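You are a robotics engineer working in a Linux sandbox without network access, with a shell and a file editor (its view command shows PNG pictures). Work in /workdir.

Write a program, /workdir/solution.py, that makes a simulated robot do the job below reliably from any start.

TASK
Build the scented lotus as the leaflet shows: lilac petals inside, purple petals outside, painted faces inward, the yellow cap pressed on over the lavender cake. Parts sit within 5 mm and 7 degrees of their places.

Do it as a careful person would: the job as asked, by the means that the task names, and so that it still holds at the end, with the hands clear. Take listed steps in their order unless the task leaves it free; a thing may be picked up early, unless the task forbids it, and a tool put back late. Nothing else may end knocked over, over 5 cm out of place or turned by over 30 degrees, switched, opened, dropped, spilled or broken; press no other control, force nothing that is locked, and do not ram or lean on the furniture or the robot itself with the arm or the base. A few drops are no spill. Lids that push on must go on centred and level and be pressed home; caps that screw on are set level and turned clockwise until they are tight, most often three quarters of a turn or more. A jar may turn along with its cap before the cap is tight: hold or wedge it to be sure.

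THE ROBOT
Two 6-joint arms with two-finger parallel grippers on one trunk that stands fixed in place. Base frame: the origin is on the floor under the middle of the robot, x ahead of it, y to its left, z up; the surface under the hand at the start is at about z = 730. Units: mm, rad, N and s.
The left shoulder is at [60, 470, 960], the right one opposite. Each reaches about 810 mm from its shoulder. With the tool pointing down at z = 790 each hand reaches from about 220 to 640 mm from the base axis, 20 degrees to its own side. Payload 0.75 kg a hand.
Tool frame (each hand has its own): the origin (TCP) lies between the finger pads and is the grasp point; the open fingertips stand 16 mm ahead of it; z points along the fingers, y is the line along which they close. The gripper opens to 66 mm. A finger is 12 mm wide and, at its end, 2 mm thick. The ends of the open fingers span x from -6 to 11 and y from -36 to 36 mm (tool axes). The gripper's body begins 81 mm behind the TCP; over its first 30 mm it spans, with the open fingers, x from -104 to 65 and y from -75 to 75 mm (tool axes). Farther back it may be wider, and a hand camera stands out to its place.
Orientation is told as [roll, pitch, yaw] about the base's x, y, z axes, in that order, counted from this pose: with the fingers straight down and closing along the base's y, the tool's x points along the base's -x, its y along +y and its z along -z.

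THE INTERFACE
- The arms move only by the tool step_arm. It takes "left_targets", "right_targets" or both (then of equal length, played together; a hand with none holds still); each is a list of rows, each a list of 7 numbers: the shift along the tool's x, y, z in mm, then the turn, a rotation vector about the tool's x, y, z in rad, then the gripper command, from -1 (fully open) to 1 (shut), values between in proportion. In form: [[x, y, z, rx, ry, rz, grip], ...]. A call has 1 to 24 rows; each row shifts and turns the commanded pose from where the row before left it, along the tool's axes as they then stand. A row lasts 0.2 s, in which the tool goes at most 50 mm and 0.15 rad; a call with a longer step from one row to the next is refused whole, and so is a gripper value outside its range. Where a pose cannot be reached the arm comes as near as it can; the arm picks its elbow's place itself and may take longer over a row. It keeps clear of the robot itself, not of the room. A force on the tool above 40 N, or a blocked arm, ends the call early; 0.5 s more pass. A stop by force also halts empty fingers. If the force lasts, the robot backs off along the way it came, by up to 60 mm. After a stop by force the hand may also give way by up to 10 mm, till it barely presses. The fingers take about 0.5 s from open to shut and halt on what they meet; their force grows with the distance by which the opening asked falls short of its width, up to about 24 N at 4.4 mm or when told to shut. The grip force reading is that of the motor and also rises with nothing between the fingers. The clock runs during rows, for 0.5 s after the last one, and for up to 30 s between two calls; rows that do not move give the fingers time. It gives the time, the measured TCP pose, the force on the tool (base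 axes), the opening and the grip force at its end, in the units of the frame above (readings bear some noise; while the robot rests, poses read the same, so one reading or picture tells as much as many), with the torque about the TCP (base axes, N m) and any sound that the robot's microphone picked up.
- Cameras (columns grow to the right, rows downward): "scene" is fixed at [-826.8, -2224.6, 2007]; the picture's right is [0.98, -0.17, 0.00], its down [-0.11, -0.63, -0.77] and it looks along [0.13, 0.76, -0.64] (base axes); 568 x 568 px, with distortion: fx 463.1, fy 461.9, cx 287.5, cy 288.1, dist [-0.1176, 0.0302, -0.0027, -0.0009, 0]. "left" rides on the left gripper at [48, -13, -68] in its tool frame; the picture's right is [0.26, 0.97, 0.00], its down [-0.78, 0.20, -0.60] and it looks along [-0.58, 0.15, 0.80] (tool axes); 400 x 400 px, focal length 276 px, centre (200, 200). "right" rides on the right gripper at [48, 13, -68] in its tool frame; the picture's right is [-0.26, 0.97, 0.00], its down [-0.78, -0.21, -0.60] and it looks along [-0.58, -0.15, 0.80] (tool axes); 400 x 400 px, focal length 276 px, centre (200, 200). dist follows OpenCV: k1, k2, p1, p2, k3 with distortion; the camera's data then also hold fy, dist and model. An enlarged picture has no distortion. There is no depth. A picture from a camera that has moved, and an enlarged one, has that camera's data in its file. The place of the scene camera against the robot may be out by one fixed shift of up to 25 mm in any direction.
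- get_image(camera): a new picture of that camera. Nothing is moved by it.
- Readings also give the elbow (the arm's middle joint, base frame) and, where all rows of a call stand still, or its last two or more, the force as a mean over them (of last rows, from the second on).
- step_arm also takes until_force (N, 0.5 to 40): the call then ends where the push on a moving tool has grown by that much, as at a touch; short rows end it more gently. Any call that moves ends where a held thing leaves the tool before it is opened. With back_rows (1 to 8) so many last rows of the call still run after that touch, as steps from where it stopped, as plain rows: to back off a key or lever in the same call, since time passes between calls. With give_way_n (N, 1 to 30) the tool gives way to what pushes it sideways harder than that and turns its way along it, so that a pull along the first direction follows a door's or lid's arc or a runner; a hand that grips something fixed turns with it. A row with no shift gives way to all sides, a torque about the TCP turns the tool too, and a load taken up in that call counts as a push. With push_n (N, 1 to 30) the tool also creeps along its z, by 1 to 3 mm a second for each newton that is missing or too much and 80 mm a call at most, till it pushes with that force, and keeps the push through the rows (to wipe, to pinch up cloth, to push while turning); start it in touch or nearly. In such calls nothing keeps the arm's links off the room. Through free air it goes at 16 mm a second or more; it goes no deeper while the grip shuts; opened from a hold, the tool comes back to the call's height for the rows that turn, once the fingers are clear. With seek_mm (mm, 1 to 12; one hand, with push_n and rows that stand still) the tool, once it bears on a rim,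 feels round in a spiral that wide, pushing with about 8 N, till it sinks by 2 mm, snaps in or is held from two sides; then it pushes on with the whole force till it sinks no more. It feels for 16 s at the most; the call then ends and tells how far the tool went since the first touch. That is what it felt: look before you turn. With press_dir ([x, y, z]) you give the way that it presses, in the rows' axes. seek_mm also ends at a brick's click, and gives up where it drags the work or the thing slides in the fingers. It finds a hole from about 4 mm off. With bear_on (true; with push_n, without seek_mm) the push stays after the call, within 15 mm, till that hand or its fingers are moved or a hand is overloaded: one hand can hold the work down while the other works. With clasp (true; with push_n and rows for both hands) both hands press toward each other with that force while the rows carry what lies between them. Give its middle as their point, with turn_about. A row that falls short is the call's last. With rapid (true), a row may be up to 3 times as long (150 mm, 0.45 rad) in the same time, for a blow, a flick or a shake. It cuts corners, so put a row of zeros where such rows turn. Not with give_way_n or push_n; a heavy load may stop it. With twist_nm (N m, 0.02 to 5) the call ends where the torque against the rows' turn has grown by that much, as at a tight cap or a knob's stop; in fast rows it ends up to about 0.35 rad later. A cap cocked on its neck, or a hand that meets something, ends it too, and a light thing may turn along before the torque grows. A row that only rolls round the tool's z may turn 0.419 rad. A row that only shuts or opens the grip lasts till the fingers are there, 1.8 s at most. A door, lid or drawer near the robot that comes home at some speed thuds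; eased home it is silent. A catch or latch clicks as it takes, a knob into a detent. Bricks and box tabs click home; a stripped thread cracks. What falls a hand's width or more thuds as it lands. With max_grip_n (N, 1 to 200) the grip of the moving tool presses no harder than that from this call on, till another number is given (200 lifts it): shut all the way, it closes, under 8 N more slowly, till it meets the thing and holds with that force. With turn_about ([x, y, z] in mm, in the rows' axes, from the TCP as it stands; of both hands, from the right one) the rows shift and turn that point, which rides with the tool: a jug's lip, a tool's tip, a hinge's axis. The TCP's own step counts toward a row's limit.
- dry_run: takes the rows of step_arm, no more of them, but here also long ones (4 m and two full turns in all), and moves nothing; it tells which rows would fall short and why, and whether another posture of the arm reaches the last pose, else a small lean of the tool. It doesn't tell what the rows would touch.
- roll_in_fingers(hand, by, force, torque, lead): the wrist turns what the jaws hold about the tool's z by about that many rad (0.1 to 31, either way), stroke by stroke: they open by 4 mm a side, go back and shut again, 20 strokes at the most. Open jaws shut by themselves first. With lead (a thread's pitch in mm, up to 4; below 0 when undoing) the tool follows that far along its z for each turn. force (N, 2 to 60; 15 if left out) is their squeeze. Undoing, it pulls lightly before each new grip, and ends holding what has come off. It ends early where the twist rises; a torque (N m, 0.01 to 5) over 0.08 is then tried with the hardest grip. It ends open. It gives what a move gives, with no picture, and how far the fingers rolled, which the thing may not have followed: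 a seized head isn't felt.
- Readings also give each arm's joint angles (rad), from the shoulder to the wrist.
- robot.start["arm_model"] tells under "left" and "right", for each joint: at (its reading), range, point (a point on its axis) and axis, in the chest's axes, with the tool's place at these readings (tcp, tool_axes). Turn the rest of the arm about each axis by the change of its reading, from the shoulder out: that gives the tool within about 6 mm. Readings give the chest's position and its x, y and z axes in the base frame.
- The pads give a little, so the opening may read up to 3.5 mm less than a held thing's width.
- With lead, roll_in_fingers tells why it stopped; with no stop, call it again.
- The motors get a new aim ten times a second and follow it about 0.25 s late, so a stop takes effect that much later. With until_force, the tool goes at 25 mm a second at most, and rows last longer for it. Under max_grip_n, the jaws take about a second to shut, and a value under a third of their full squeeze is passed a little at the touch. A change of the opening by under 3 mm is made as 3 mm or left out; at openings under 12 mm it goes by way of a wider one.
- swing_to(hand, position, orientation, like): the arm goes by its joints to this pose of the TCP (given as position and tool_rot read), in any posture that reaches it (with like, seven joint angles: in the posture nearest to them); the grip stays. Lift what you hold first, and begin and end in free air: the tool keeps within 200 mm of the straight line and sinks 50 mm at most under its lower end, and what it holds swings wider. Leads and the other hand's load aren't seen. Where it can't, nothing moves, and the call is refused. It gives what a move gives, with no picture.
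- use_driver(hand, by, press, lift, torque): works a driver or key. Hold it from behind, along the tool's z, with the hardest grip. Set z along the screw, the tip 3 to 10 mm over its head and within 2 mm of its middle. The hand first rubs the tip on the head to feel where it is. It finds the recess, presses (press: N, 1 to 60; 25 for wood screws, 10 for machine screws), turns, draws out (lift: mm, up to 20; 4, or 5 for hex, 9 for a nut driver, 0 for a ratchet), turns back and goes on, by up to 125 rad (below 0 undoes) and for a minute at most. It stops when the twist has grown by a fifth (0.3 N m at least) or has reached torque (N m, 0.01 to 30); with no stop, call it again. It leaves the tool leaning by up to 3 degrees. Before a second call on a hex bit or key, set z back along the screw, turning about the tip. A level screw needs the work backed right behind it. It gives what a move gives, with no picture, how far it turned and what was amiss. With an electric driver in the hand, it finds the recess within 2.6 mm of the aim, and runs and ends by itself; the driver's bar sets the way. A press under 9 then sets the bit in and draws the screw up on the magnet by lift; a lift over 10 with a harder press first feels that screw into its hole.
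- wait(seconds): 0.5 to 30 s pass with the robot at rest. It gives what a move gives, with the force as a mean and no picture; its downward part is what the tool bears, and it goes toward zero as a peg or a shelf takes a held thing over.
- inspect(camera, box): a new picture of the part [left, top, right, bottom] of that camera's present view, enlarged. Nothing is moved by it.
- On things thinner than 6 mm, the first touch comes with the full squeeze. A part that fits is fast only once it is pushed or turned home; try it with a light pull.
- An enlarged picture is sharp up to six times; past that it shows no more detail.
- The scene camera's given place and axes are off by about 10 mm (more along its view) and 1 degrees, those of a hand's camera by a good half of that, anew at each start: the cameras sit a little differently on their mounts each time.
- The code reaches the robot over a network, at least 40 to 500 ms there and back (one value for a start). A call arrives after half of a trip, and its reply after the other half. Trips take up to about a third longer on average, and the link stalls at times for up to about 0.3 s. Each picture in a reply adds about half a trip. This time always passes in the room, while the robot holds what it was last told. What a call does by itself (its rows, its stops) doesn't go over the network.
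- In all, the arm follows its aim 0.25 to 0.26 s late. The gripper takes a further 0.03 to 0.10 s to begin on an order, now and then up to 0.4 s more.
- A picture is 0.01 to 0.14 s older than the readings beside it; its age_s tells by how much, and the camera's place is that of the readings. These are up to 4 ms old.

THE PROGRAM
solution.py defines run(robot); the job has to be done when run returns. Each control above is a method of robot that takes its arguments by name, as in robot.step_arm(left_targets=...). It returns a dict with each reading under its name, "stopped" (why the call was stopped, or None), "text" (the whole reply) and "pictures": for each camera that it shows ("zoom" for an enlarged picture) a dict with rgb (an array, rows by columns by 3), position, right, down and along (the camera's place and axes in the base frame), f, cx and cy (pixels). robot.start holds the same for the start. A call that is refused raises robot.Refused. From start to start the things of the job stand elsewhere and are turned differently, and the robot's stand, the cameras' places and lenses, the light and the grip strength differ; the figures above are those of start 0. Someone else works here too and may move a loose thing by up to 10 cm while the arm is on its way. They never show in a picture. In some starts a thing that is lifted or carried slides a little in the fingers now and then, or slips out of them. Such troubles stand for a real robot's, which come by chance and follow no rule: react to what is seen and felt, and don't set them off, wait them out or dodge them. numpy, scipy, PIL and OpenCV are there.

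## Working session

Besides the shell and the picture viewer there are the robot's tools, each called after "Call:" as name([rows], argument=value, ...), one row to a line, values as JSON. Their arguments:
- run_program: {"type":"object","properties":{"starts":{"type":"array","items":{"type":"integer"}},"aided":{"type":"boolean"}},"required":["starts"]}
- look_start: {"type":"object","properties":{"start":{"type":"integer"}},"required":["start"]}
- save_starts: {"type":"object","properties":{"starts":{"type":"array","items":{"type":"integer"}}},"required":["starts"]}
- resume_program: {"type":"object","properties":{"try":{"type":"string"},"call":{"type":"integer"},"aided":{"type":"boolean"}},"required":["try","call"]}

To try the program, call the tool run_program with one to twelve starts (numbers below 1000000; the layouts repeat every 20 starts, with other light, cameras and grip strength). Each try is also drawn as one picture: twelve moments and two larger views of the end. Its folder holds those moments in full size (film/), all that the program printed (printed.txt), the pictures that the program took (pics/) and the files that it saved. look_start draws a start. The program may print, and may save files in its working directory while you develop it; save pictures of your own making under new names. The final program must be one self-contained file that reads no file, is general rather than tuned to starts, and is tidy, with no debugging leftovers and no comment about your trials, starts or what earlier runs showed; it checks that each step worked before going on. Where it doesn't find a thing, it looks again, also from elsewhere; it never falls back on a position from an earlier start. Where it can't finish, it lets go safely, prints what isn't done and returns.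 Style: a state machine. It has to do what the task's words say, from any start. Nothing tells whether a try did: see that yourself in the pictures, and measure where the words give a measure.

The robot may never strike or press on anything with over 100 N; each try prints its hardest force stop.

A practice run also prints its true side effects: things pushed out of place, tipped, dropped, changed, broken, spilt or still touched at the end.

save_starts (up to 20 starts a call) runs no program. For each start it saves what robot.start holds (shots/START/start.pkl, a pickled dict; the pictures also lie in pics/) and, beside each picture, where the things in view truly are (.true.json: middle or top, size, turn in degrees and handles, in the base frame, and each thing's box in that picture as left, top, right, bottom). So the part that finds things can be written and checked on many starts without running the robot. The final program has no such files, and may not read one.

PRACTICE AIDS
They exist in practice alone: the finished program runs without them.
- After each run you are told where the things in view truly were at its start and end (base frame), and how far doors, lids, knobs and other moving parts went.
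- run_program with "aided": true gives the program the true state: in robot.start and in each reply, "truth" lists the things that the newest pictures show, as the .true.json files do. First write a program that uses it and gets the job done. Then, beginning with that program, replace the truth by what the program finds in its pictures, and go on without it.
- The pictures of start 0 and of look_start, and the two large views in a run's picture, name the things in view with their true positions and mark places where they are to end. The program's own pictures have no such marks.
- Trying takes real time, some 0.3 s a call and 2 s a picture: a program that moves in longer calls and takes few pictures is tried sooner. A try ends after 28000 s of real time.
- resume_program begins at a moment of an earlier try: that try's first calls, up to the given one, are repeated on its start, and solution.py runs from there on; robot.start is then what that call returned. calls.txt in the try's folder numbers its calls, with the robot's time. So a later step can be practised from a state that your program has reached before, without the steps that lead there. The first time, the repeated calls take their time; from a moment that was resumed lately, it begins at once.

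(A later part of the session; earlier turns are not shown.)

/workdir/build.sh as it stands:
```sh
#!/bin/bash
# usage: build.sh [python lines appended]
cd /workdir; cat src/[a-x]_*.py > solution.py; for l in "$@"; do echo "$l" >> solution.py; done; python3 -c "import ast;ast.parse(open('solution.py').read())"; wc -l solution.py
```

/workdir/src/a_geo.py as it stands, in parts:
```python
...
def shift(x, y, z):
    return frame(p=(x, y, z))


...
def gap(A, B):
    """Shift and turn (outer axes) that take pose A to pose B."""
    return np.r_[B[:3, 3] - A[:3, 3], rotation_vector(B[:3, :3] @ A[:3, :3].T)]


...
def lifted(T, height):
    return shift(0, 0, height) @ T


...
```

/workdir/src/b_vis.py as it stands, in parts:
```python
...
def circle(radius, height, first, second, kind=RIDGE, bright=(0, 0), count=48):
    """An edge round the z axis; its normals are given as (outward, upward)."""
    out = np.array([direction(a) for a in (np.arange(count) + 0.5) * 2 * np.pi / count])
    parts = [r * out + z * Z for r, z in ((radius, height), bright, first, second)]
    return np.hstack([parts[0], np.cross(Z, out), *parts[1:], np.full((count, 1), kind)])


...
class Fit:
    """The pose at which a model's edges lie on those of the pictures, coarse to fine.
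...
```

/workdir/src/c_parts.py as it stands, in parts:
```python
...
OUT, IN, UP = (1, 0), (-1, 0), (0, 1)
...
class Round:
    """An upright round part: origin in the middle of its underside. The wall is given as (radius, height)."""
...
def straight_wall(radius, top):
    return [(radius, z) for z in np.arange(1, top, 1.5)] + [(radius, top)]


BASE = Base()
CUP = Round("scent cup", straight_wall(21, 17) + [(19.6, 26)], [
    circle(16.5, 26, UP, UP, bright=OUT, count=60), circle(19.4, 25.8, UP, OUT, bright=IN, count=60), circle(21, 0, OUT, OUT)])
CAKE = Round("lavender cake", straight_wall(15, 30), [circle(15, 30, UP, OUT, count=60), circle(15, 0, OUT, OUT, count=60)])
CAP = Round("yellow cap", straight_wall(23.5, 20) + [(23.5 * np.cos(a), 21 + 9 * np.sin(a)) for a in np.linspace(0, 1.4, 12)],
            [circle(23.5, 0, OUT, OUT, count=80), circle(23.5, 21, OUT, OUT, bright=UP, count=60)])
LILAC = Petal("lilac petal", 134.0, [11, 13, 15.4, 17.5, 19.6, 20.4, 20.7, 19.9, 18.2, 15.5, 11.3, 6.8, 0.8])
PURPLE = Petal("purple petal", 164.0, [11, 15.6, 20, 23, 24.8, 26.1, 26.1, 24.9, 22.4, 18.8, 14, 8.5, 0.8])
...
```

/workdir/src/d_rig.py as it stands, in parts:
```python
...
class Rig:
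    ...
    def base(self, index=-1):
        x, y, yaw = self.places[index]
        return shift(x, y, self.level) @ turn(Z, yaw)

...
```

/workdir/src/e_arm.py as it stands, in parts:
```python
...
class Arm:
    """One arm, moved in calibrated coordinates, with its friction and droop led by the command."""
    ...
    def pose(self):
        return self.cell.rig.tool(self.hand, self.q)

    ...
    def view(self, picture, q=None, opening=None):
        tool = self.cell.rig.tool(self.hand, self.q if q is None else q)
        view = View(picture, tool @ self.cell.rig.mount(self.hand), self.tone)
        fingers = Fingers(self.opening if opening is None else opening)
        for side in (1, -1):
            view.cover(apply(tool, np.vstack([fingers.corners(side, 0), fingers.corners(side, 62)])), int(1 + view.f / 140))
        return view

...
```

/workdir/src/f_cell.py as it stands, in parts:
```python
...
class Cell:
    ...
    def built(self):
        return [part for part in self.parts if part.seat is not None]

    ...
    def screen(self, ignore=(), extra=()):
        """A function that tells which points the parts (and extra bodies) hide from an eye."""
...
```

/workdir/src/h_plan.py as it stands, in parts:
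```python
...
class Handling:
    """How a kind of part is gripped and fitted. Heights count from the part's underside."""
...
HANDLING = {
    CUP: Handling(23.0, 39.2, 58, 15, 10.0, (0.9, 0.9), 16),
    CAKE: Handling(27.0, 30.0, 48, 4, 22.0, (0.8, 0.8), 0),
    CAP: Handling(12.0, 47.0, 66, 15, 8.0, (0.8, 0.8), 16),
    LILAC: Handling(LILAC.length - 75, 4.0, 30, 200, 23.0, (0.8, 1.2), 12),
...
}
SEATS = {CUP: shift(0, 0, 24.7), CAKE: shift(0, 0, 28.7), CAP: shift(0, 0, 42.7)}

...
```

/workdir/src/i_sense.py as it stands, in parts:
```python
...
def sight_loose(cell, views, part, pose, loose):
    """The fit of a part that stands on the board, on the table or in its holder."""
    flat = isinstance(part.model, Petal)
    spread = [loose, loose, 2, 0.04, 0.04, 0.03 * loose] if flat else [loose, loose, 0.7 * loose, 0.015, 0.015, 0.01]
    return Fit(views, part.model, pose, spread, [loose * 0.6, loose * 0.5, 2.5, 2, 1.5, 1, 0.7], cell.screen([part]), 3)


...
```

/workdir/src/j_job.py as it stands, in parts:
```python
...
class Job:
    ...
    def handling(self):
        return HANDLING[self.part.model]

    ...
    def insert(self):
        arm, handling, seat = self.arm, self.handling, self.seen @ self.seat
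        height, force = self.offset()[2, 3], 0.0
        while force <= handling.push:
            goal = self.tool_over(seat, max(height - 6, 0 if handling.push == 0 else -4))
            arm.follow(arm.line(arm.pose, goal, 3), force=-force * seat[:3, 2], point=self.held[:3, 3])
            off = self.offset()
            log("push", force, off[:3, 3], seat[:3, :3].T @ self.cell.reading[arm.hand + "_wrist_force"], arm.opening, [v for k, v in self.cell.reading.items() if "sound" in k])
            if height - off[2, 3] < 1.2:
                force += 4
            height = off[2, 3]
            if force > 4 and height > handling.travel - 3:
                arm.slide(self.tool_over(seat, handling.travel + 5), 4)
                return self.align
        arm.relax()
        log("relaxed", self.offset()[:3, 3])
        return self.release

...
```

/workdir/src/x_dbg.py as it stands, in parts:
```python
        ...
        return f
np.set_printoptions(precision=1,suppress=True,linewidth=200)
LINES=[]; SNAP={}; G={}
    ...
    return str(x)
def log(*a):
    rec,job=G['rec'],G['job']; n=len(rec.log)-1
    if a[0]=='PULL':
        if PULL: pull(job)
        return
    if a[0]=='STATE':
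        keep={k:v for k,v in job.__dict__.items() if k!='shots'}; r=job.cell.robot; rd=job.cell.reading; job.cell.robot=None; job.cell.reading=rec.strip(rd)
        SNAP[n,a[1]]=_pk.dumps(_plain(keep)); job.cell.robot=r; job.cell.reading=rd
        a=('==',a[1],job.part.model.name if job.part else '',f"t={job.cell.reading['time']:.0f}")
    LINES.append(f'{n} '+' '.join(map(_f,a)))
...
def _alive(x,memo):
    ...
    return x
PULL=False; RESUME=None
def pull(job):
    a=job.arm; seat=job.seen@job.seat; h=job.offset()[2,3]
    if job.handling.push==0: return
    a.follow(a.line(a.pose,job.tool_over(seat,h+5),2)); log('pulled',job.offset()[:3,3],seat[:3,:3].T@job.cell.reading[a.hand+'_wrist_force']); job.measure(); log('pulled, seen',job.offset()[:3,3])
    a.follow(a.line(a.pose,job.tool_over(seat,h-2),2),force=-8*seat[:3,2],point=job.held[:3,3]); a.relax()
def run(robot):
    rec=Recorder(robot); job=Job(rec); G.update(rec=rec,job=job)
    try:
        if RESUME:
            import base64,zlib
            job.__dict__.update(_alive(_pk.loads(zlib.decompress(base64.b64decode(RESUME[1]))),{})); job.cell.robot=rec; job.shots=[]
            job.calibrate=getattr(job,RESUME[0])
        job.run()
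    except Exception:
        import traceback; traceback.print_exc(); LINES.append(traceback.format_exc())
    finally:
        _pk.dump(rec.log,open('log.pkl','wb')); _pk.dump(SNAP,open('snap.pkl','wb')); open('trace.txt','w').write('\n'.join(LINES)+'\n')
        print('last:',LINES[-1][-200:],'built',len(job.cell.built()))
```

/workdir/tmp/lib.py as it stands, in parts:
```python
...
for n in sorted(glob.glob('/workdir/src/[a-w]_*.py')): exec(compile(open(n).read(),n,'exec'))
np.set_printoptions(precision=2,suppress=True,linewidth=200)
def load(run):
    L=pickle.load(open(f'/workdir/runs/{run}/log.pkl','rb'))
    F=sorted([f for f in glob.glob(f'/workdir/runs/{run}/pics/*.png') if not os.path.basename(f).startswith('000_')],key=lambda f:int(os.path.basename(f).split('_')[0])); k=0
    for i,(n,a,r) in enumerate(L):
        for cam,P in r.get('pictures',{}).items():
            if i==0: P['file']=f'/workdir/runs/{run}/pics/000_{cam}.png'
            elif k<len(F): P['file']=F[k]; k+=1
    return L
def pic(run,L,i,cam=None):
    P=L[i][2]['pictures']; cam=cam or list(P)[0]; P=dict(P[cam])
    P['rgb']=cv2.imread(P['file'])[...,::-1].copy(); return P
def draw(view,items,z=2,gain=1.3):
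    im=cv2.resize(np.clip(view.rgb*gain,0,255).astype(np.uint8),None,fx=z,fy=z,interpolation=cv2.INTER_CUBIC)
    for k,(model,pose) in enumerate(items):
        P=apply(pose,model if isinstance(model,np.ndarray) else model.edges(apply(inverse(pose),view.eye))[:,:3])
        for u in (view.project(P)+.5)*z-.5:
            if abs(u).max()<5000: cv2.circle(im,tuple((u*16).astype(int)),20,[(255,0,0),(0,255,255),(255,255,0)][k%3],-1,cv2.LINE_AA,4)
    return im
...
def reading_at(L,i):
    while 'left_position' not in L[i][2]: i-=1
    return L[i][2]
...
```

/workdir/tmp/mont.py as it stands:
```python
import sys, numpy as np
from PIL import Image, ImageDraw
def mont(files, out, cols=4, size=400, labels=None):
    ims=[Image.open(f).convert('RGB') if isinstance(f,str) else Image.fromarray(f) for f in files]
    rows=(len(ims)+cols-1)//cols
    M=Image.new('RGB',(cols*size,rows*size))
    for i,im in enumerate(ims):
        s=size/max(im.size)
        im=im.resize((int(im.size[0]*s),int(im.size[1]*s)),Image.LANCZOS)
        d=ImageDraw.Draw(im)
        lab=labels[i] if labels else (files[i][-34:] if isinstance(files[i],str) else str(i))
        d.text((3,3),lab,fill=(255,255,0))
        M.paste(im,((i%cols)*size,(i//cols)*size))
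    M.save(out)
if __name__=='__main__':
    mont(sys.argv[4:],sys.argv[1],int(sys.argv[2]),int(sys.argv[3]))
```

View /workdir/runs/011_start1/film.png

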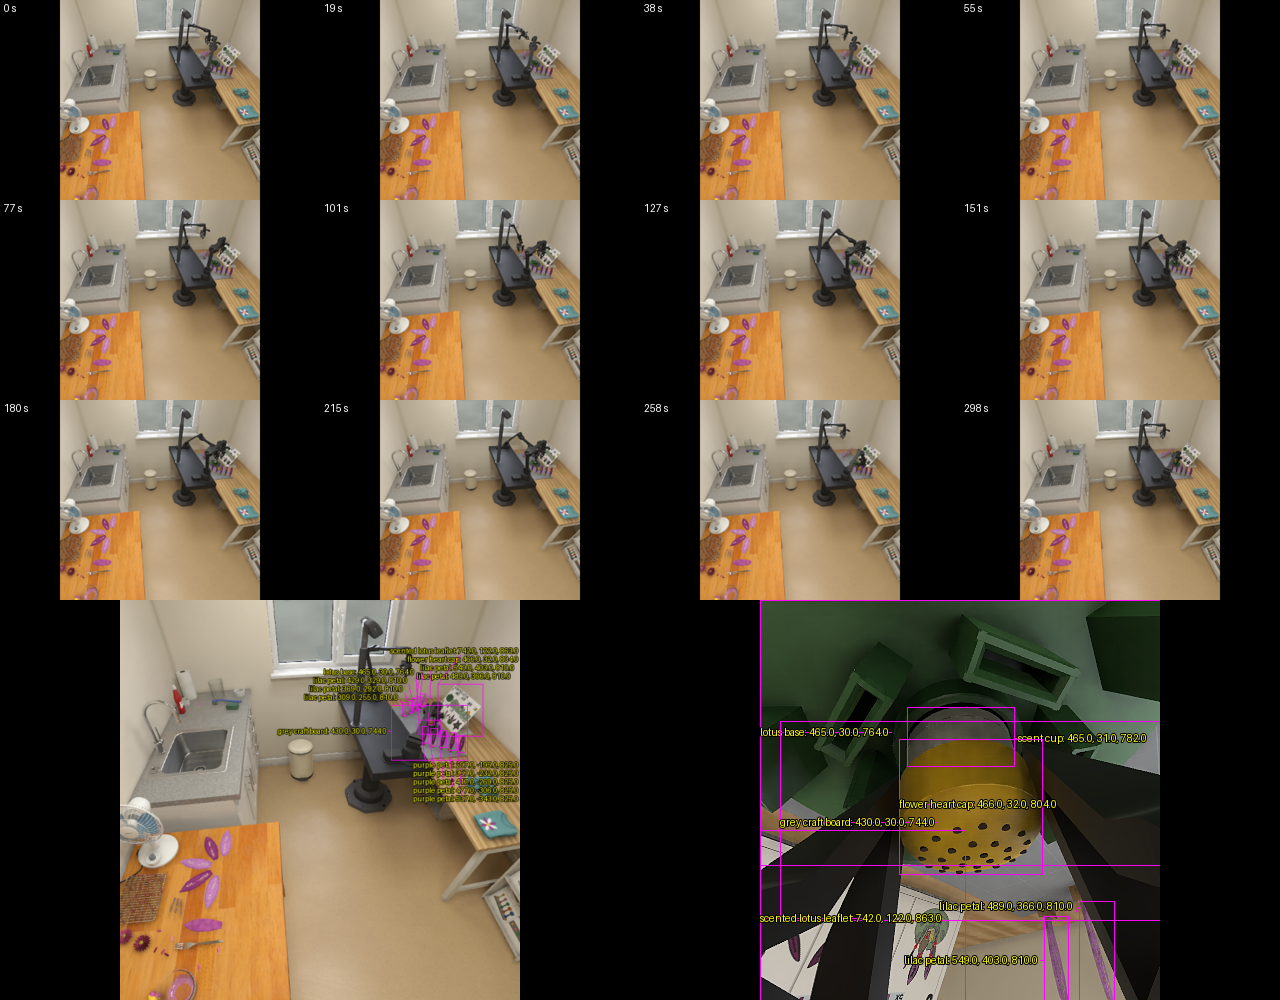

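```bash
cd /workdir && cat >> tmp/lib.py <<'E'
def texts(run,a,b):
    L=load(run); base={'stopped','text','time','pictures','chest position','chest axes','taken','truth'}
    for i in range(a,min(b,len(L))):
        r=L[i][2]; x={k:v for k,v in r.items() if k not in base and not k.startswith(('left','right')) and 'times;' not in k}
        extra=[l for l in r.get('text','').split('\n') if not l.startswith(('left','right','time','chest','taken')) and 'nlarged' not in l]
        if x or r.get('stopped') or extra: print(i,L[i][0],r.get('stopped'),x,extra)
def show(run,nums,out='tmp/m.png',cols=4,size=400):
    F=[f for n in nums for f in sorted(glob.glob(f'/workdir/runs/{run}/pics/{n:03d}_*.png'))]
    mont(F,out,cols,size,[os.path.basename(f) for f in F])
E
python3 - <<'E'
exec(open('/workdir/tmp/lib.py').read())
texts('011_start1',40,160)
show('011_start1',[44,61,62,81,88,105,120,124,136,137,154,155])
E
```

```text
55 inspect None {} ['2.35 times; it has an f, cx and cy of its own']
62 inspect None {} ['2.35 times; it has an f, cx and cy of its own']
81 inspect None {} ['2.35 times; it has an f, cx and cy of its own']
88 inspect None {} ['1.45 times; it has an f, cx and cy of its own']
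102 inspect None {} ['1.93 times; it has an f, cx and cy of its own']
105 inspect None {} ['1.97 times; it has an f, cx and cy of its own']
120 inspect None {} ['1.45 times; it has an f, cx and cy of its own']
133 inspect None {} ['2.05 times; it has an f, cx and cy of its own']
137 inspect None {} ['2.06 times; it has an f, cx and cy of its own']
145 step_arm None {'heard': 'snap'} ['heard: snap']
155 inspect None {} ['2.05 times; it has an f, cx and cy of its own']
```

View /workdir/tmp/m.png

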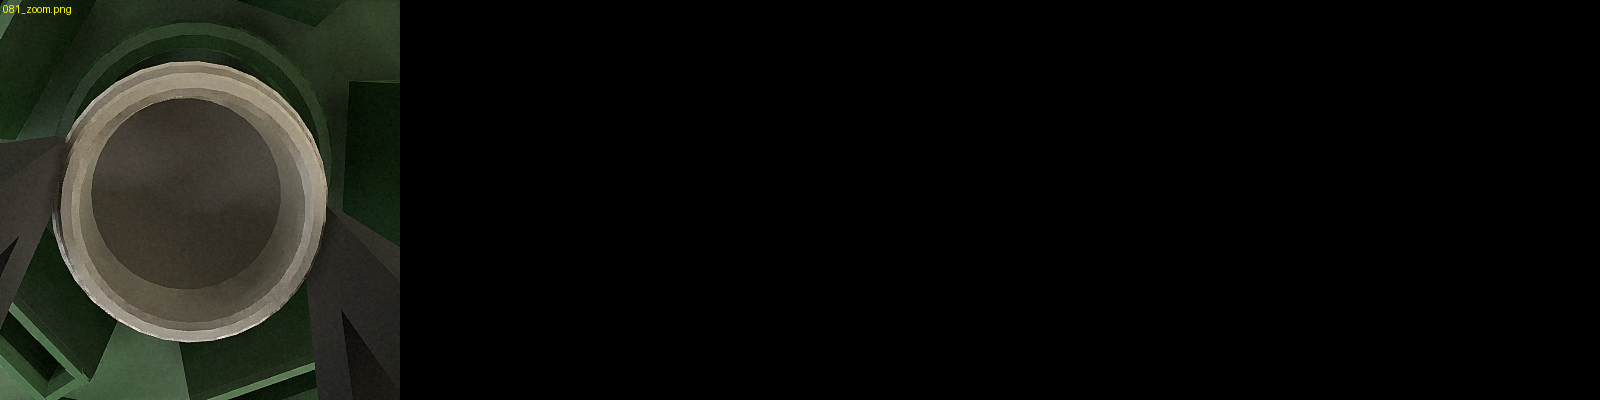

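```bash
cd /workdir && cat >> tmp/lib.py <<'E'
def show(run,nums,out='tmp/m.png',cols=4,size=400):
    L=load(run); F=[(n,P['file']) for n in nums for P in L[n][2].get('pictures',{}).values()]
    mont([f for _,f in F],out,cols,size,[str(n) for n,_ in F])
E
ls runs/011_start1/pics | grep png | tr '\n' ' '; sed -n 38,60p runs/011_start1/calls.txt; python3 - <<'E'
exec(open('/workdir/tmp/lib.py').read())
show('011_start1',[44,61,62,81,88,105,120,124,136,137,154,155])
E
```

```text
000_left.png 000_right.png 000_scene.png 005_left.png 006_zoom.png 012_left.png 013_zoom.png 018_left.png 019_zoom.png 025_right.png 026_zoom.png 029_right.png 030_zoom.png 033_right.png 034_zoom.png 038_left.png 040_left.png 043_left.png 047_right.png 049_right.png 052_right.png 059_left.png 072_left.png 073_zoom.png 080_left.png 081_zoom.png 102_left.png 103_zoom.png 110_left.png 111_zoom.png 118_left.png 127_left.png 128_zoom.png 131_left.png 132_zoom.png 147_left.png 148_zoom.png 153_right.png 162_right.png 163_zoom.png 167_right.png 168_zoom.png 186_right.png 187_zoom.png 38 86.5 s step_arm
39 86.8 s get_image
40 90.3 s step_arm
41 95.7 s step_arm
42 101.3 s step_arm
43 102.5 s step_arm
44 102.7 s get_image
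45 105.0 s step_arm
46 106.5 s step_arm
47 108.0 s step_arm
48 109.5 s step_arm
49 113.1 s step_arm
50 115.7 s step_arm
51 121.6 s step_arm
52 127.2 s step_arm
53 129.9 s step_arm
54 130.1 s get_image
55 130.5 s inspect
56 132.7 s step_arm
57 134.2 s step_arm
58 135.7 s step_arm
59 137.3 s step_arm
60 138.8 s step_arm
```

View /workdir/tmp/m.png

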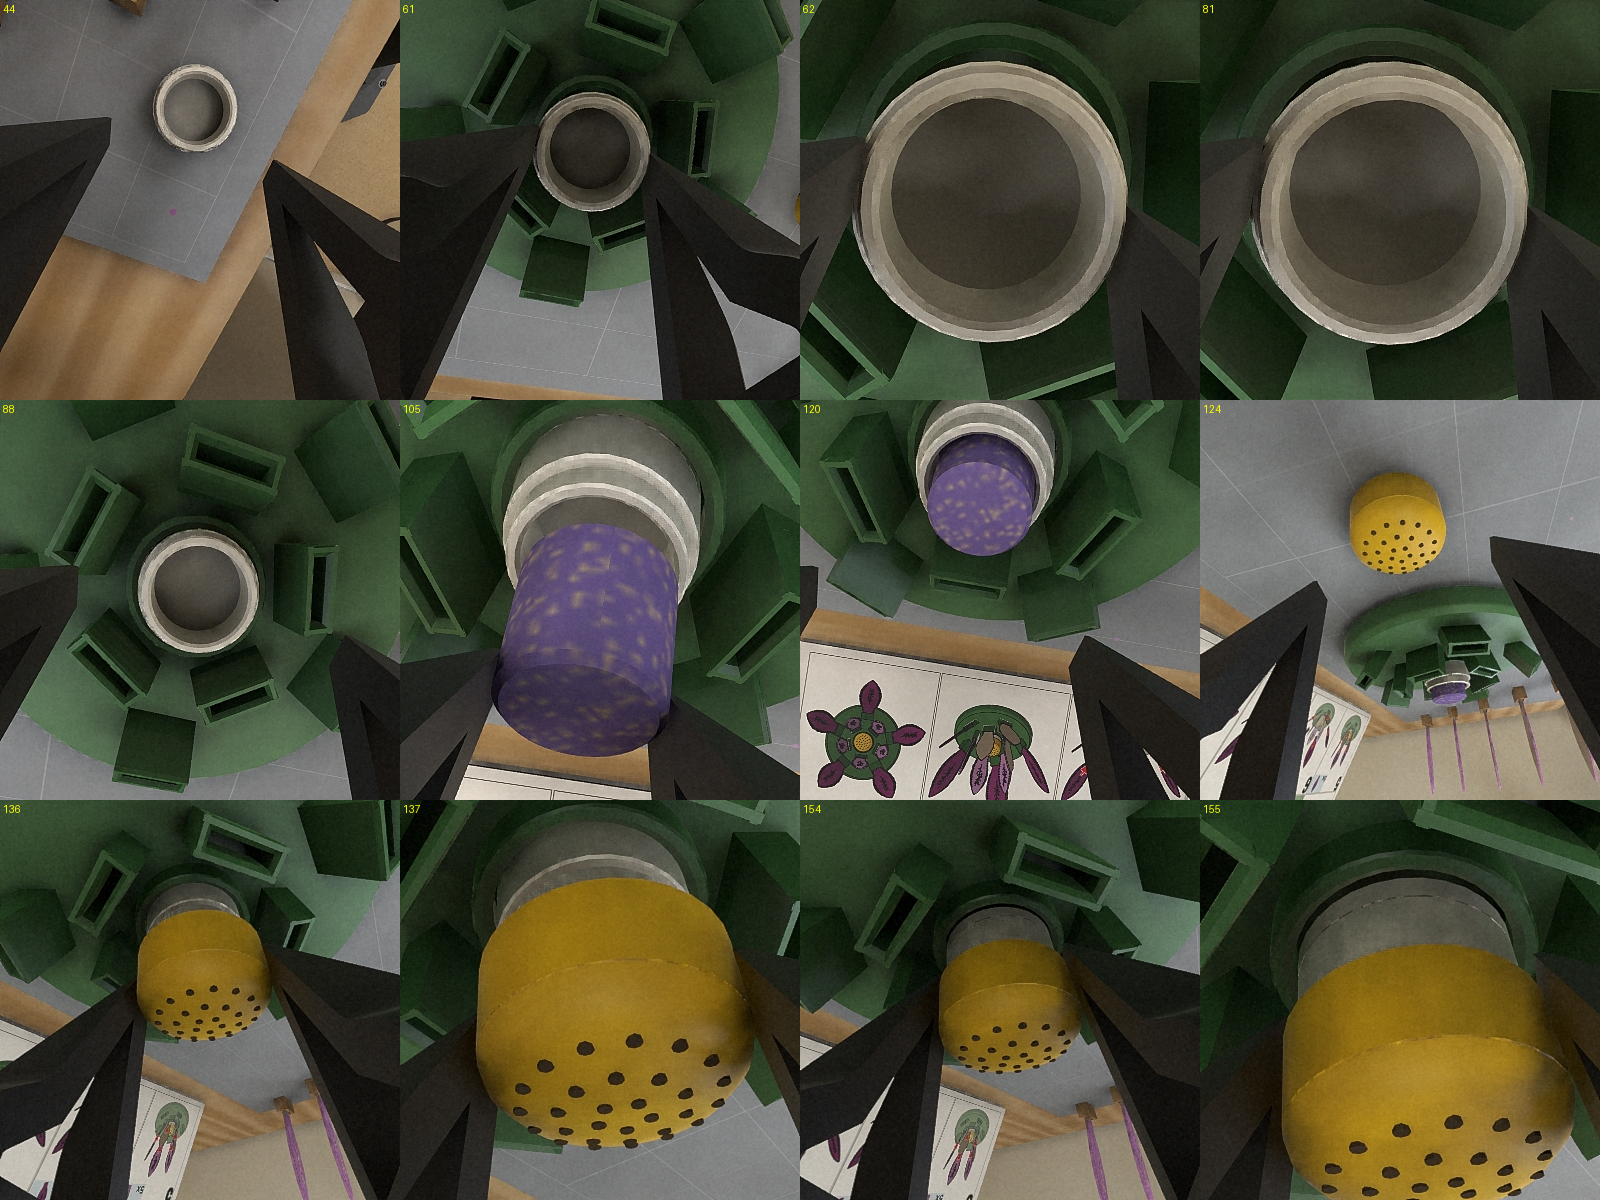

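```bash
cd /workdir && cat >> tmp/lib.py <<'E'
exec(open('/workdir/src/x_dbg.py').read().split('PULL=False')[0].replace('def log(','def _log(').replace('precision=1','precision=2'))
def log(*a):
    if VERB: print(*map(_f,a))
VERB=False
def job_at(run,i,L=None):
    S=pickle.load(open(f'/workdir/runs/{run}/snap.pkl','rb')); k=[k for k in S if k[0]<i][-1]
    j=object.__new__(Job); j.__dict__.update(_alive(pickle.loads(S[k]),{})); j.cell.reading=reading_at(L or load(run),i); return j
def job_view(run,L,j,i): return j.cell.arms[L[i][1]['camera']].view(pic(run,L,i))
E
cat > tmp/r1.py <<'E'
exec(open('/workdir/tmp/lib.py').read())
run='011_start1'; L=load(run); ims=[]
for i,m,mode in ((62,CUP,'h'),(88,CUP,'s'),(105,CUP,'s'),(105,CAKE,'h'),(137,CAP,'h'),(155,CAP,'h')):
    j=job_at(run,i+1 if mode=='s' else i,L); j.cell.reading=reading_at(L,i); v=job_view(run,L,j,i); a=j.cell.arms[L[i][1]['camera']]
    g=a.pose@j.held if mode=='h' else j.cell.base@shift(0,0,21)
    if i==155: g=lifted(g,7)
    f=Fit([v],m,g,[3,3,3,.05,.05,.01],[3,2,1.5,1,.7,.5,.3],j.cell.screen([p for p in j.cell.parts if p.model is m],[(CAKE,a.pose@j.held)] if (i,m)==(105,CUP) else []),4); print(i,f.match)
    ims.append(draw(v,[(m,f.pose)]))
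mont(ims,'tmp/m.png',3,600)
E
python3 tmp/r1.py
```

```text
62 0.8189385833287037
88 0.7824212826915294
105 0.7308308612463387
105 0.6466048141899196
137 0.6363771213603339
155 0.34735144223662434
```

View /workdir/tmp/m.png

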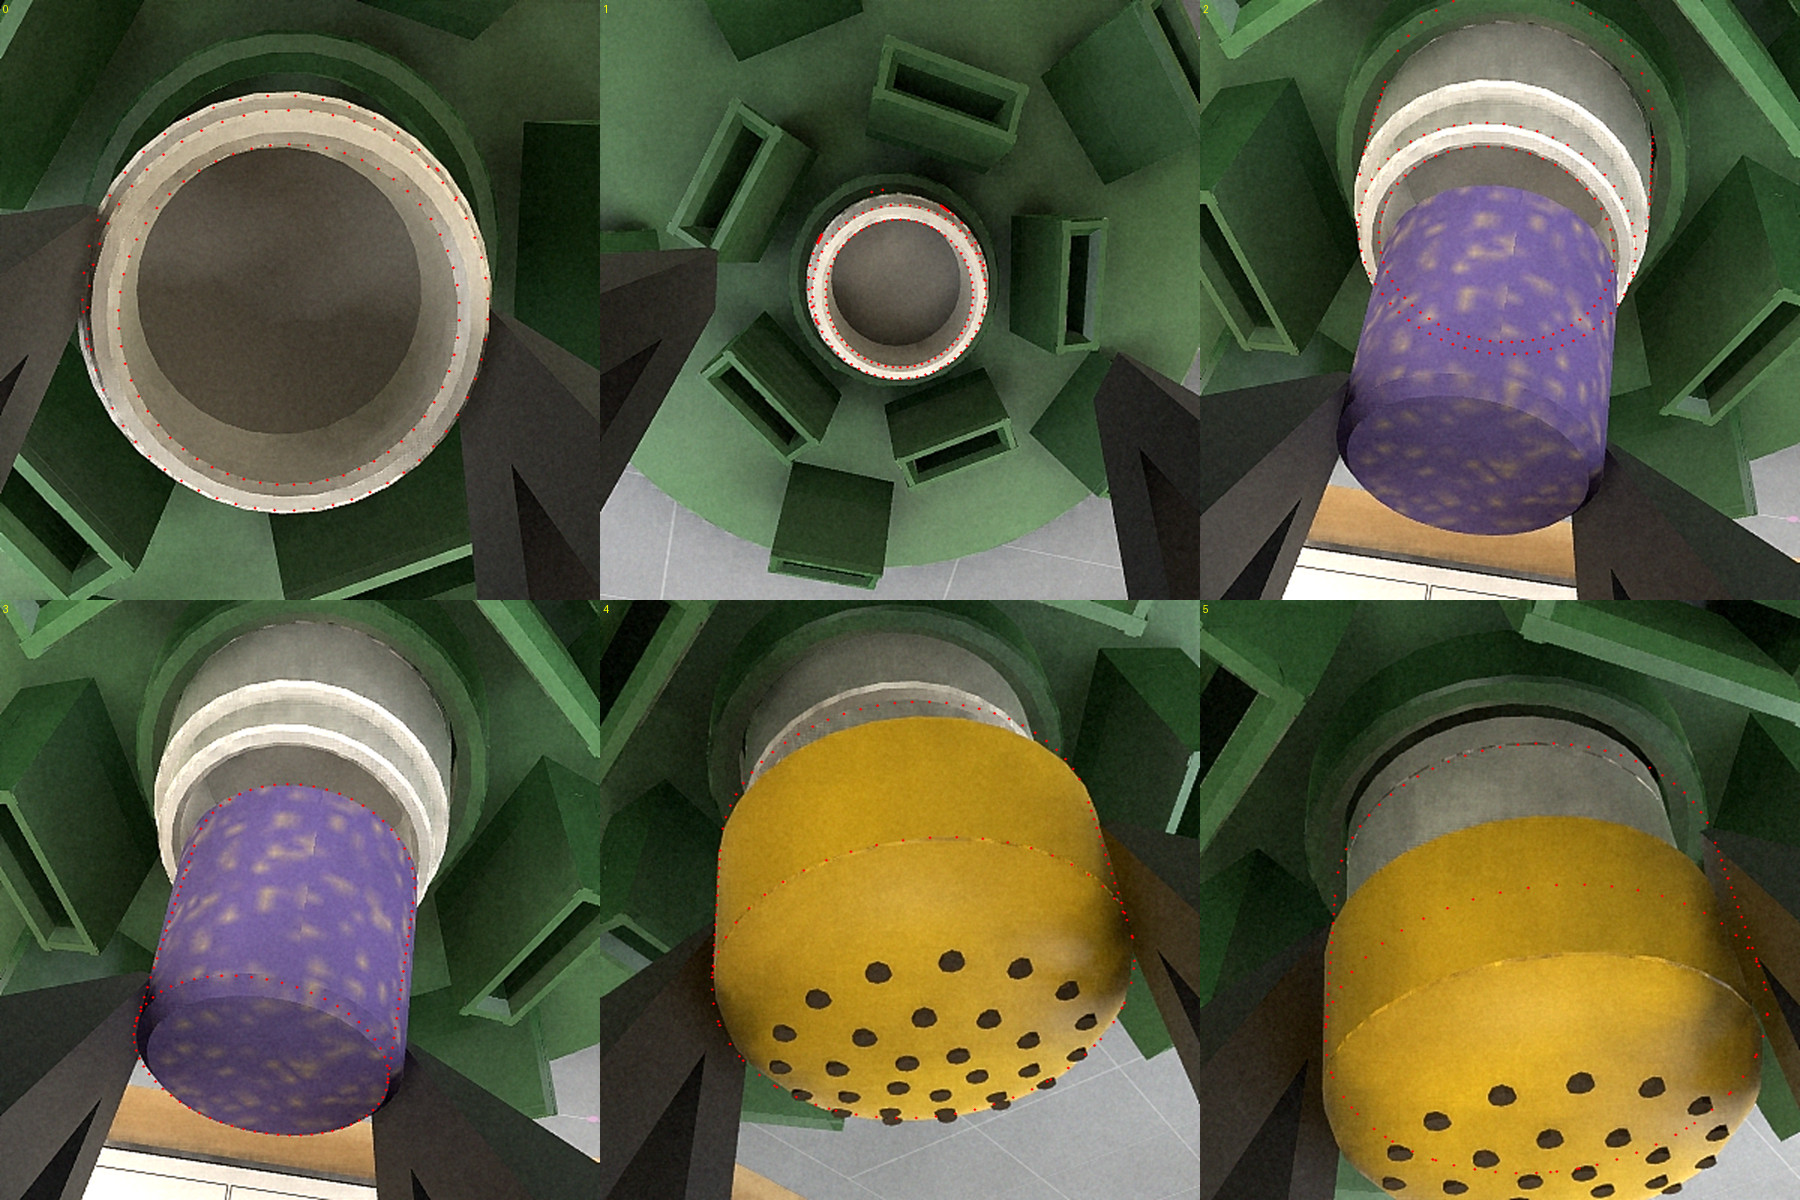

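```bash
cd /workdir && cat > tmp/r2.py <<'E'
exec(open('/workdir/tmp/lib.py').read())
run='011_start1'; L=load(run)
def mkcup(p):
    ri,ro,rn,zs,rb,zf=p
    return Round('c',straight_wall(21,zs)+[(rn,zs+1.5),(rn,24.5),(ro,26)],[circle(ri,26,UP,UP,bright=OUT,count=60),circle(ro,26,UP,OUT,bright=IN,count=60),circle(21,zs,UP,OUT,bright=IN,count=60),circle(21,0.8,OUT,OUT)])
def mkcake(p):
    rt,zc,zb=p
    return Round('k',straight_wall(15,zc)+[(rt,30)],[circle(rt,30,UP,(.8,.6),count=60),circle(15,zb,OUT,OUT,count=60)])
def mkcap(p):
    zw,e,zb,top=p
    return Round('p',straight_wall(23.5,zw-1)+[(23.5*np.cos(a)**e,zw+(top-zw)*np.sin(a)**e) for a in np.linspace(0,1.45,14)],[circle(23.5,zb,OUT,OUT,count=80),circle(23.5,zw,OUT,OUT,bright=UP,count=60)])
sets={'cup':(mkcup,[16.8,19.3,19.7,19,0,0],CUP,[(44,'l',0),(55,'h',0),(62,'h',0),(88,'s',21.5),(102,'s',21.5),(105,'s',21.5),(120,'s',21.5)],4),
'cake':(mkcake,[13.5,28,1],CAKE,[(93,'l',0),(101,'h',0),(102,'h',0),(105,'h',0),(120,'s',28)],3),
'cap':(mkcap,[18,1,0.5,30],CAP,[(124,'l',0),(132,'h',0),(133,'h',0),(136,'h',0),(137,'h',0),(154,'h',11),(155,'h',11)],4)}
ims=[]
for name,(mk,p,m,items,n) in sets.items():
    D=[]
    for i,mode,z in items:
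        j=job_at(run,i+1 if mode=='s' else i,L); j.cell.reading=reading_at(L,i); v=job_view(run,L,j,i); a=j.cell.arms[L[i][1]['camera']]
        part=[q for q in j.cell.parts if q.model is m][0]
        g=lifted(a.pose@j.held,z) if mode=='h' else part.place if mode=='l' else j.cell.base@shift(0,0,z)
        hid=j.cell.screen([part],[(BASE,j.cell.base)]+([(CAKE,a.pose@j.held)] if m is CUP and i in(102,105) else []))
        D.append([v,Fit([v],mk(p),g,[3,3,3,.03,.03,.01],[3,2,1.5,1,.7,.5,.3],hid,4).pose,hid,g])
    def score(p,keep=False):
        M=mk(p); s=[]
        for d in D:
            f=Fit([d[0]],M,d[1],[3,3,3,.02,.02,.01],[.7,.4,.25,.25],d[2],4); s.append(f.match)
            if keep: d[1]=f.pose
        return np.mean(s)
    p=np.array(p,float); best=score(p,True)
    for step in (1,.5,.5,.25,.25):
        for k in range(n):
            for sg in (1,-1):
                while True:
                    q=p.copy(); q[k]+=sg*step*(.1 if (name,k)==('cap',1) else 1); s=score(q)
                    if s>best+.001: p=q; best=score(p,True)
                    else: break
    print(name,p,best)
    for d in D: print('   ',gap(d[3],d[1])*[1,1,1,57,57,57])
    ims+=[draw(d[0],[(mk(p),d[1])]) for d in (D[-3],D[-1])]
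mont(ims,'tmp/m.png',3,600)
E
python3 tmp/r2.py
```

```text
cup [17.05 19.3  19.95 20.    0.    0.  ] 0.7914712745448848
    [-1.35 -1.33 -6.14  0.01 -0.53 -0.01]
    [-0.63 -0.67  1.2  -1.53  1.85 -0.03]
    [-0.63 -0.47  1.25 -0.95  2.1  -0.01]
    [ 1.44 -0.11  0.17  1.37 -2.96 -0.02]
    [ 0.73  0.04  0.7   0.19  0.75 -0.  ]
    [ 0.06 -1.02  0.22  0.    1.01  0.  ]
    [-0.14 -0.27  0.31  0.06  0.46 -0.  ]
cake [13.75 28.    2.  ] 0.7497455760924107
    [ 2.23 -1.88  2.   -0.41 -0.81  0.  ]
    [-2.55  0.27  2.06 -0.07  1.58 -0.  ]
    [-2.57  0.3   2.07 -0.01  1.52 -0.  ]
    [-2.44  0.27  2.16 -0.05  1.59  0.  ]
    [-6.22  0.2   8.06  0.01  0.03 -0.  ]
cap [18.   1.1  0.5 30. ] 0.7294809240127174
    [ 2.04 -0.45  1.36  1.51 -0.05  0.  ]
    [ 0.07 -0.15  3.04  0.91 -0.69  0.  ]
    [-0.07 -0.14  2.87  0.38  0.09  0.  ]
    [ 0.17  0.1   2.91  0.67 -0.61 -0.  ]
    [ 0.12  0.1   2.8   0.29 -0.2  -0.  ]
    [ 0.49  1.67  3.02 -1.15 -0.11 -0.  ]
    [ 0.49  1.45  3.16 -1.68  0.03 -0.  ]
```

View /workdir/tmp/m.png

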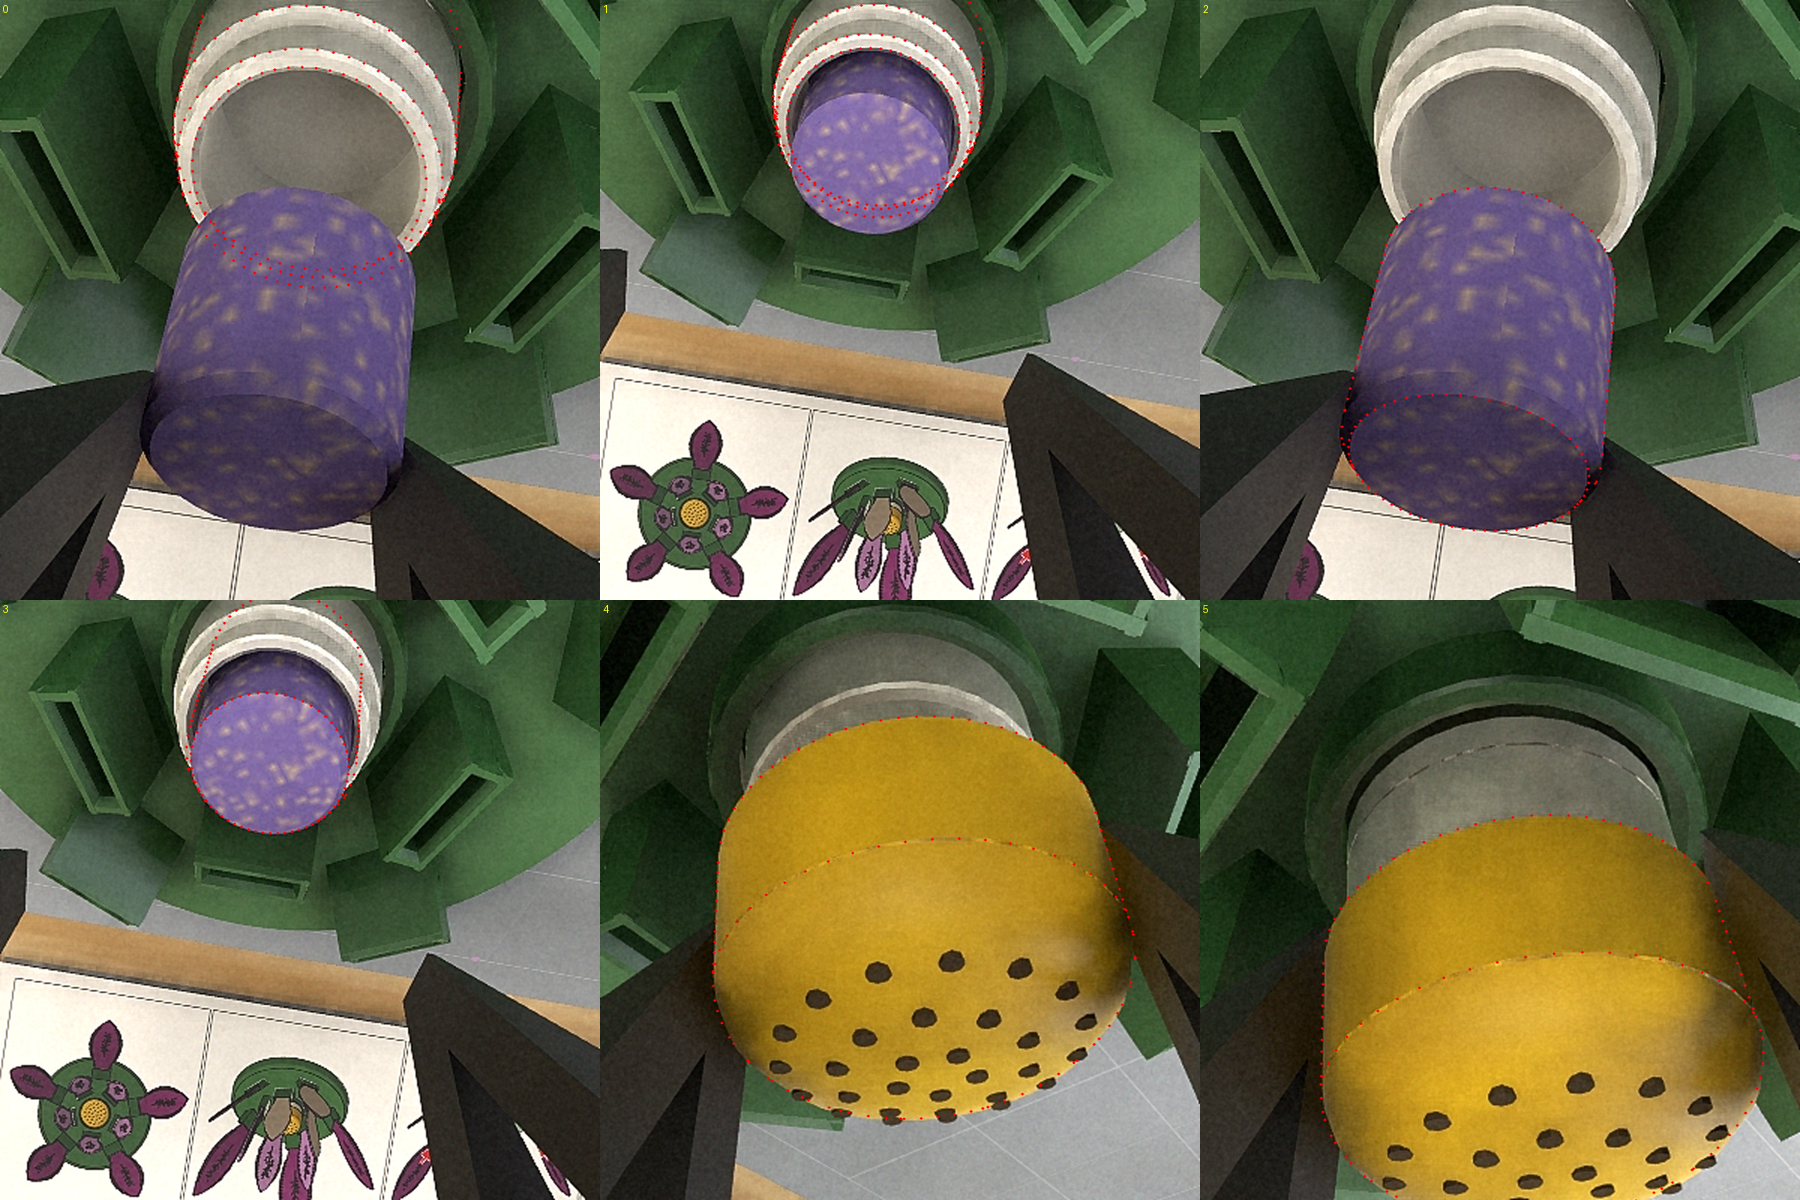

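```bash
cd /workdir && python3 - <<'E'
s=open('src/c_parts.py').read()
i=s.index('CUP = Round'); j=s.index('LILAC = Petal')
s=s[:i]+'''CUP = Round("scent cup", straight_wall(21, 19.5) + [(20, 21), (20, 24.5), (19.3, 26)], [
    circle(17.05, 26, UP, UP, bright=OUT, count=60), circle(19.3, 26, UP, OUT, bright=IN, count=60),
    circle(21, 19.8, UP, OUT, bright=IN, count=60), circle(21, 0.8, OUT, OUT)])
CAKE = Round("lavender cake", straight_wall(15, 28) + [(13.6, 30)], [
    circle(13.6, 30, UP, UP), circle(15, 28, OUT, OUT), circle(15, 1.8, OUT, OUT, count=60)])
CAP = Round("yellow cap", straight_wall(23.5, 17) + [(23.5 * np.cos(a) ** 1.1, 18 + 12 * np.sin(a) ** 1.1) for a in np.linspace(0, 1.45, 14)], [
    circle(23.5, 0.5, OUT, OUT, count=80), circle(23.5, 18, OUT, OUT, bright=UP, count=60)])
'''+s[j:]
open('src/c_parts.py','w').write(s)
s=open('src/h_plan.py').read()
s=s.replace("Handling(23.0, 39.2, 58, 15, 10.0, (0.9, 0.9), 16)","Handling(20.5, 41.0, 60, 15, 12.6, (0.9, 0.9), 4)")
s=s.replace("Handling(27.0, 30.0, 48, 4, 22.0, (0.8, 0.8), 0)","Handling(26.0, 30.0, 48, 4, 20.0, (0.8, 0.8), 0)")
s=s.replace("Handling(12.0, 47.0, 66, 15, 8.0, (0.8, 0.8), 16)","Handling(13.0, 47.0, 66, 20, 6.0, (0.8, 0.8), 16)")
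s=s.replace("{CUP: shift(0, 0, 24.7), CAKE: shift(0, 0, 28.7), CAP: shift(0, 0, 42.7)}","{CUP: shift(0, 0, 22), CAKE: shift(0, 0, 28), CAP: shift(0, 0, 42)}")
open('src/h_plan.py','w').write(s)
s=open('src/j_job.py').read()
s=s.replace('''[v for k, v in self.cell.reading.items() if "sound" in k])
''','''self.cell.reading.get("heard"))
            if "snap" in self.cell.reading.get("heard", ""):
                break
''')
open('src/j_job.py','w').write(s)
s=open('src/i_sense.py').read()
s=s.replace("[loose, loose, 0.7 * loose, 0.015, 0.015, 0.01]","[loose, loose, 1.0, 0.015, 0.015, 0.01]")
open('src/i_sense.py','w').write(s)
s=open('src/x_dbg.py').read()
s=s.replace('''    if job.handling.push==0: return
''','''    if job.part.model in SEATS or len(job.cell.built()) not in (3,8): return
''')
s=s.replace('''def run(robot):''','''MOVES=[]
_follow=Arm.follow
def _logged(a,path,*x,**k):
    q0,c0,s0=a.q,a.command,a.strain; _follow(a,path,*x,**k)
    MOVES.append(dict(n=len(G['rec'].log)-1,hand=a.hand,q0=q0,c0=c0,s0=s0,path=np.array(path),c1=a.command,q1=a.q,s1=a.strain,state=list(SNAP)[-1][1],trim=a.trim.copy(),load=a.load is not None))
Arm.follow=_logged
def run(robot):''')
s=s.replace("_pk.dump(SNAP,","_pk.dump(MOVES,open('moves.pkl','wb')); _pk.dump(SNAP,")
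open('src/x_dbg.py','w').write(s)
E
./build.sh "PULL=True"
```

```text
1740 solution.py
```

Call:
run_program(starts=[1,6])

```text
start 1: the program ran to its end; ended at 320 s after 134 calls; force stops 0; side effects: none; picture: runs/012_start1/film.png
truly, at the start (base frame, mm): scent cup middle [314.0, 340.0, 752.0], turned -128.0 degrees; lavender cake middle [349.0, 220.0, 754.0], turned -21.0 degrees; lilac petal middle [308.0, 255.0, 810.0], turned -90.0 degrees; lilac petal middle [368.0, 292.0, 810.0], turned -90.0 degrees; lilac petal middle [428.0, 329.0, 810.0], turned -90.0 degrees; lilac petal middle [488.0, 366.0, 810.0], turned -90.0 degrees; lilac petal middle [548.0, 403.0, 810.0], turned -90.0 degrees; purple petal middle [301.0, -195.0, 825.0], turned -90.0 degrees; purple petal middle [361.0, -232.0, 825.0], turned -90.0 degrees; purple petal middle [421.0, -269.0, 825.0], turned -90.0 degrees; purple petal middle [481.0, -306.0, 825.0], turned -90.0 degrees; purple petal middle [541.0, -343.0, 825.0], turned -90.0 degrees; flower heart cap middle [465.0, -132.0, 754.0], turned -61.0 degrees; grey craft board middle [430.0, 30.0, 744.0], turned -90.0 degrees; lotus base middle [465.0, 30.0, 764.0], turned -90.0 degrees
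truly, at the end (base frame, mm): scent cup middle [344.0, 26.0, 752.0], turned 16.0 degrees; lavender cake middle [349.0, 220.0, 754.0], turned -21.0 degrees; lilac petal middle [308.0, 255.0, 810.0], turned -90.0 degrees; lilac petal middle [368.0, 292.0, 810.0], turned -90.0 degrees; purple petal middle [299.0, -195.0, 825.0], turned -90.0 degrees; purple petal middle [359.0, -232.0, 825.0], turned -90.0 degrees; purple petal middle [419.0, -269.0, 825.0], turned -90.0 degrees; purple petal middle [479.0, -306.0, 825.0], turned -90.0 degrees; purple petal middle [539.0, -343.0, 825.0], turned -90.0 degrees; flower heart cap middle [465.0, -132.0, 754.0], turned -61.0 degrees; grey craft board middle [430.0, 30.0, 744.0], turned -90.0 degrees; lotus base middle [465.0, 30.0, 764.0], turned -90.0 degrees; scented lotus leaflet middle [742.0, 122.0, 863.0], turned -89.0 degrees
Setback: the left arm was stopped: stopped in row 15 (left hand): the held thing left the tool; the commanded pose is now the measured one
last: 132 == set_down scent cup t=313 built 0

start 6: the program ran to its end; ended at 3017 s after 1585 calls; force stops 0; side effects: none; picture: runs/012_start6/film.png
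truly, at the start (base frame, mm): scent cup middle [518.0, 260.0, 752.0], turned -35.0 degrees; lavender cake middle [654.0, 215.0, 754.0], turned -48.0 degrees; lilac petal middle [408.0, 255.0, 810.0], turned -90.0 degrees; lilac petal middle [468.0, 292.0, 810.0], turned -90.0 degrees; lilac petal middle [528.0, 329.0, 810.0], turned -90.0 degrees; lilac petal middle [588.0, 366.0, 810.0], turned -90.0 degrees; lilac petal middle [648.0, 403.0, 810.0], turned -90.0 degrees; purple petal middle [401.0, -195.0, 825.0], turned -90.0 degrees; purple petal middle [461.0, -232.0, 825.0], turned -90.0 degrees; purple petal middle [521.0, -269.0, 825.0], turned -90.0 degrees; purple petal middle [581.0, -306.0, 825.0], turned -90.0 degrees; purple petal middle [641.0, -343.0, 825.0], turned -90.0 degrees; flower heart cap middle [562.0, 186.0, 754.0], turned -30.0 degrees; grey craft board middle [530.0, 30.0, 744.0], turned -90.0 degrees; lotus base middle [565.0, 30.0, 764.0], turned -90.0 degrees
truly, at the end (base frame, mm): scent cup middle [437.0, -48.0, 752.0], turned 85.0 degrees; lavender cake middle [654.0, 215.0, 754.0], turned -48.0 degrees; lilac petal middle [411.0, 255.0, 810.0], turned -90.0 degrees; lilac petal middle [591.0, 366.0, 810.0], turned -90.0 degrees; lilac petal middle [651.0, 403.0, 810.0], turned -90.0 degrees; purple petal middle [398.0, -195.0, 825.0], turned -90.0 degrees; purple petal middle [458.0, -232.0, 825.0], turned -90.0 degrees; purple petal middle [518.0, -269.0, 825.0], turned -90.0 degrees; purple petal middle [578.0, -306.0, 825.0], turned -90.0 degrees; purple petal middle [638.0, -343.0, 825.0], turned -90.0 degrees; flower heart cap middle [562.0, 186.0, 754.0], turned -30.0 degrees; grey craft board middle [530.0, 30.0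, 744.0], turned -90.0 degrees; lotus base middle [565.0, 30.0, 764.0], turned -90.0 degrees; scented lotus leaflet middle [851.0, 144.0, 863.0], turned -83.0 degrees
Setback: the left arm was stopped: stopped in row 6 (left hand): the held thing left the tool; the commanded pose is now the measured one
last: 1583 grip 40.00 12.70 built 0
```

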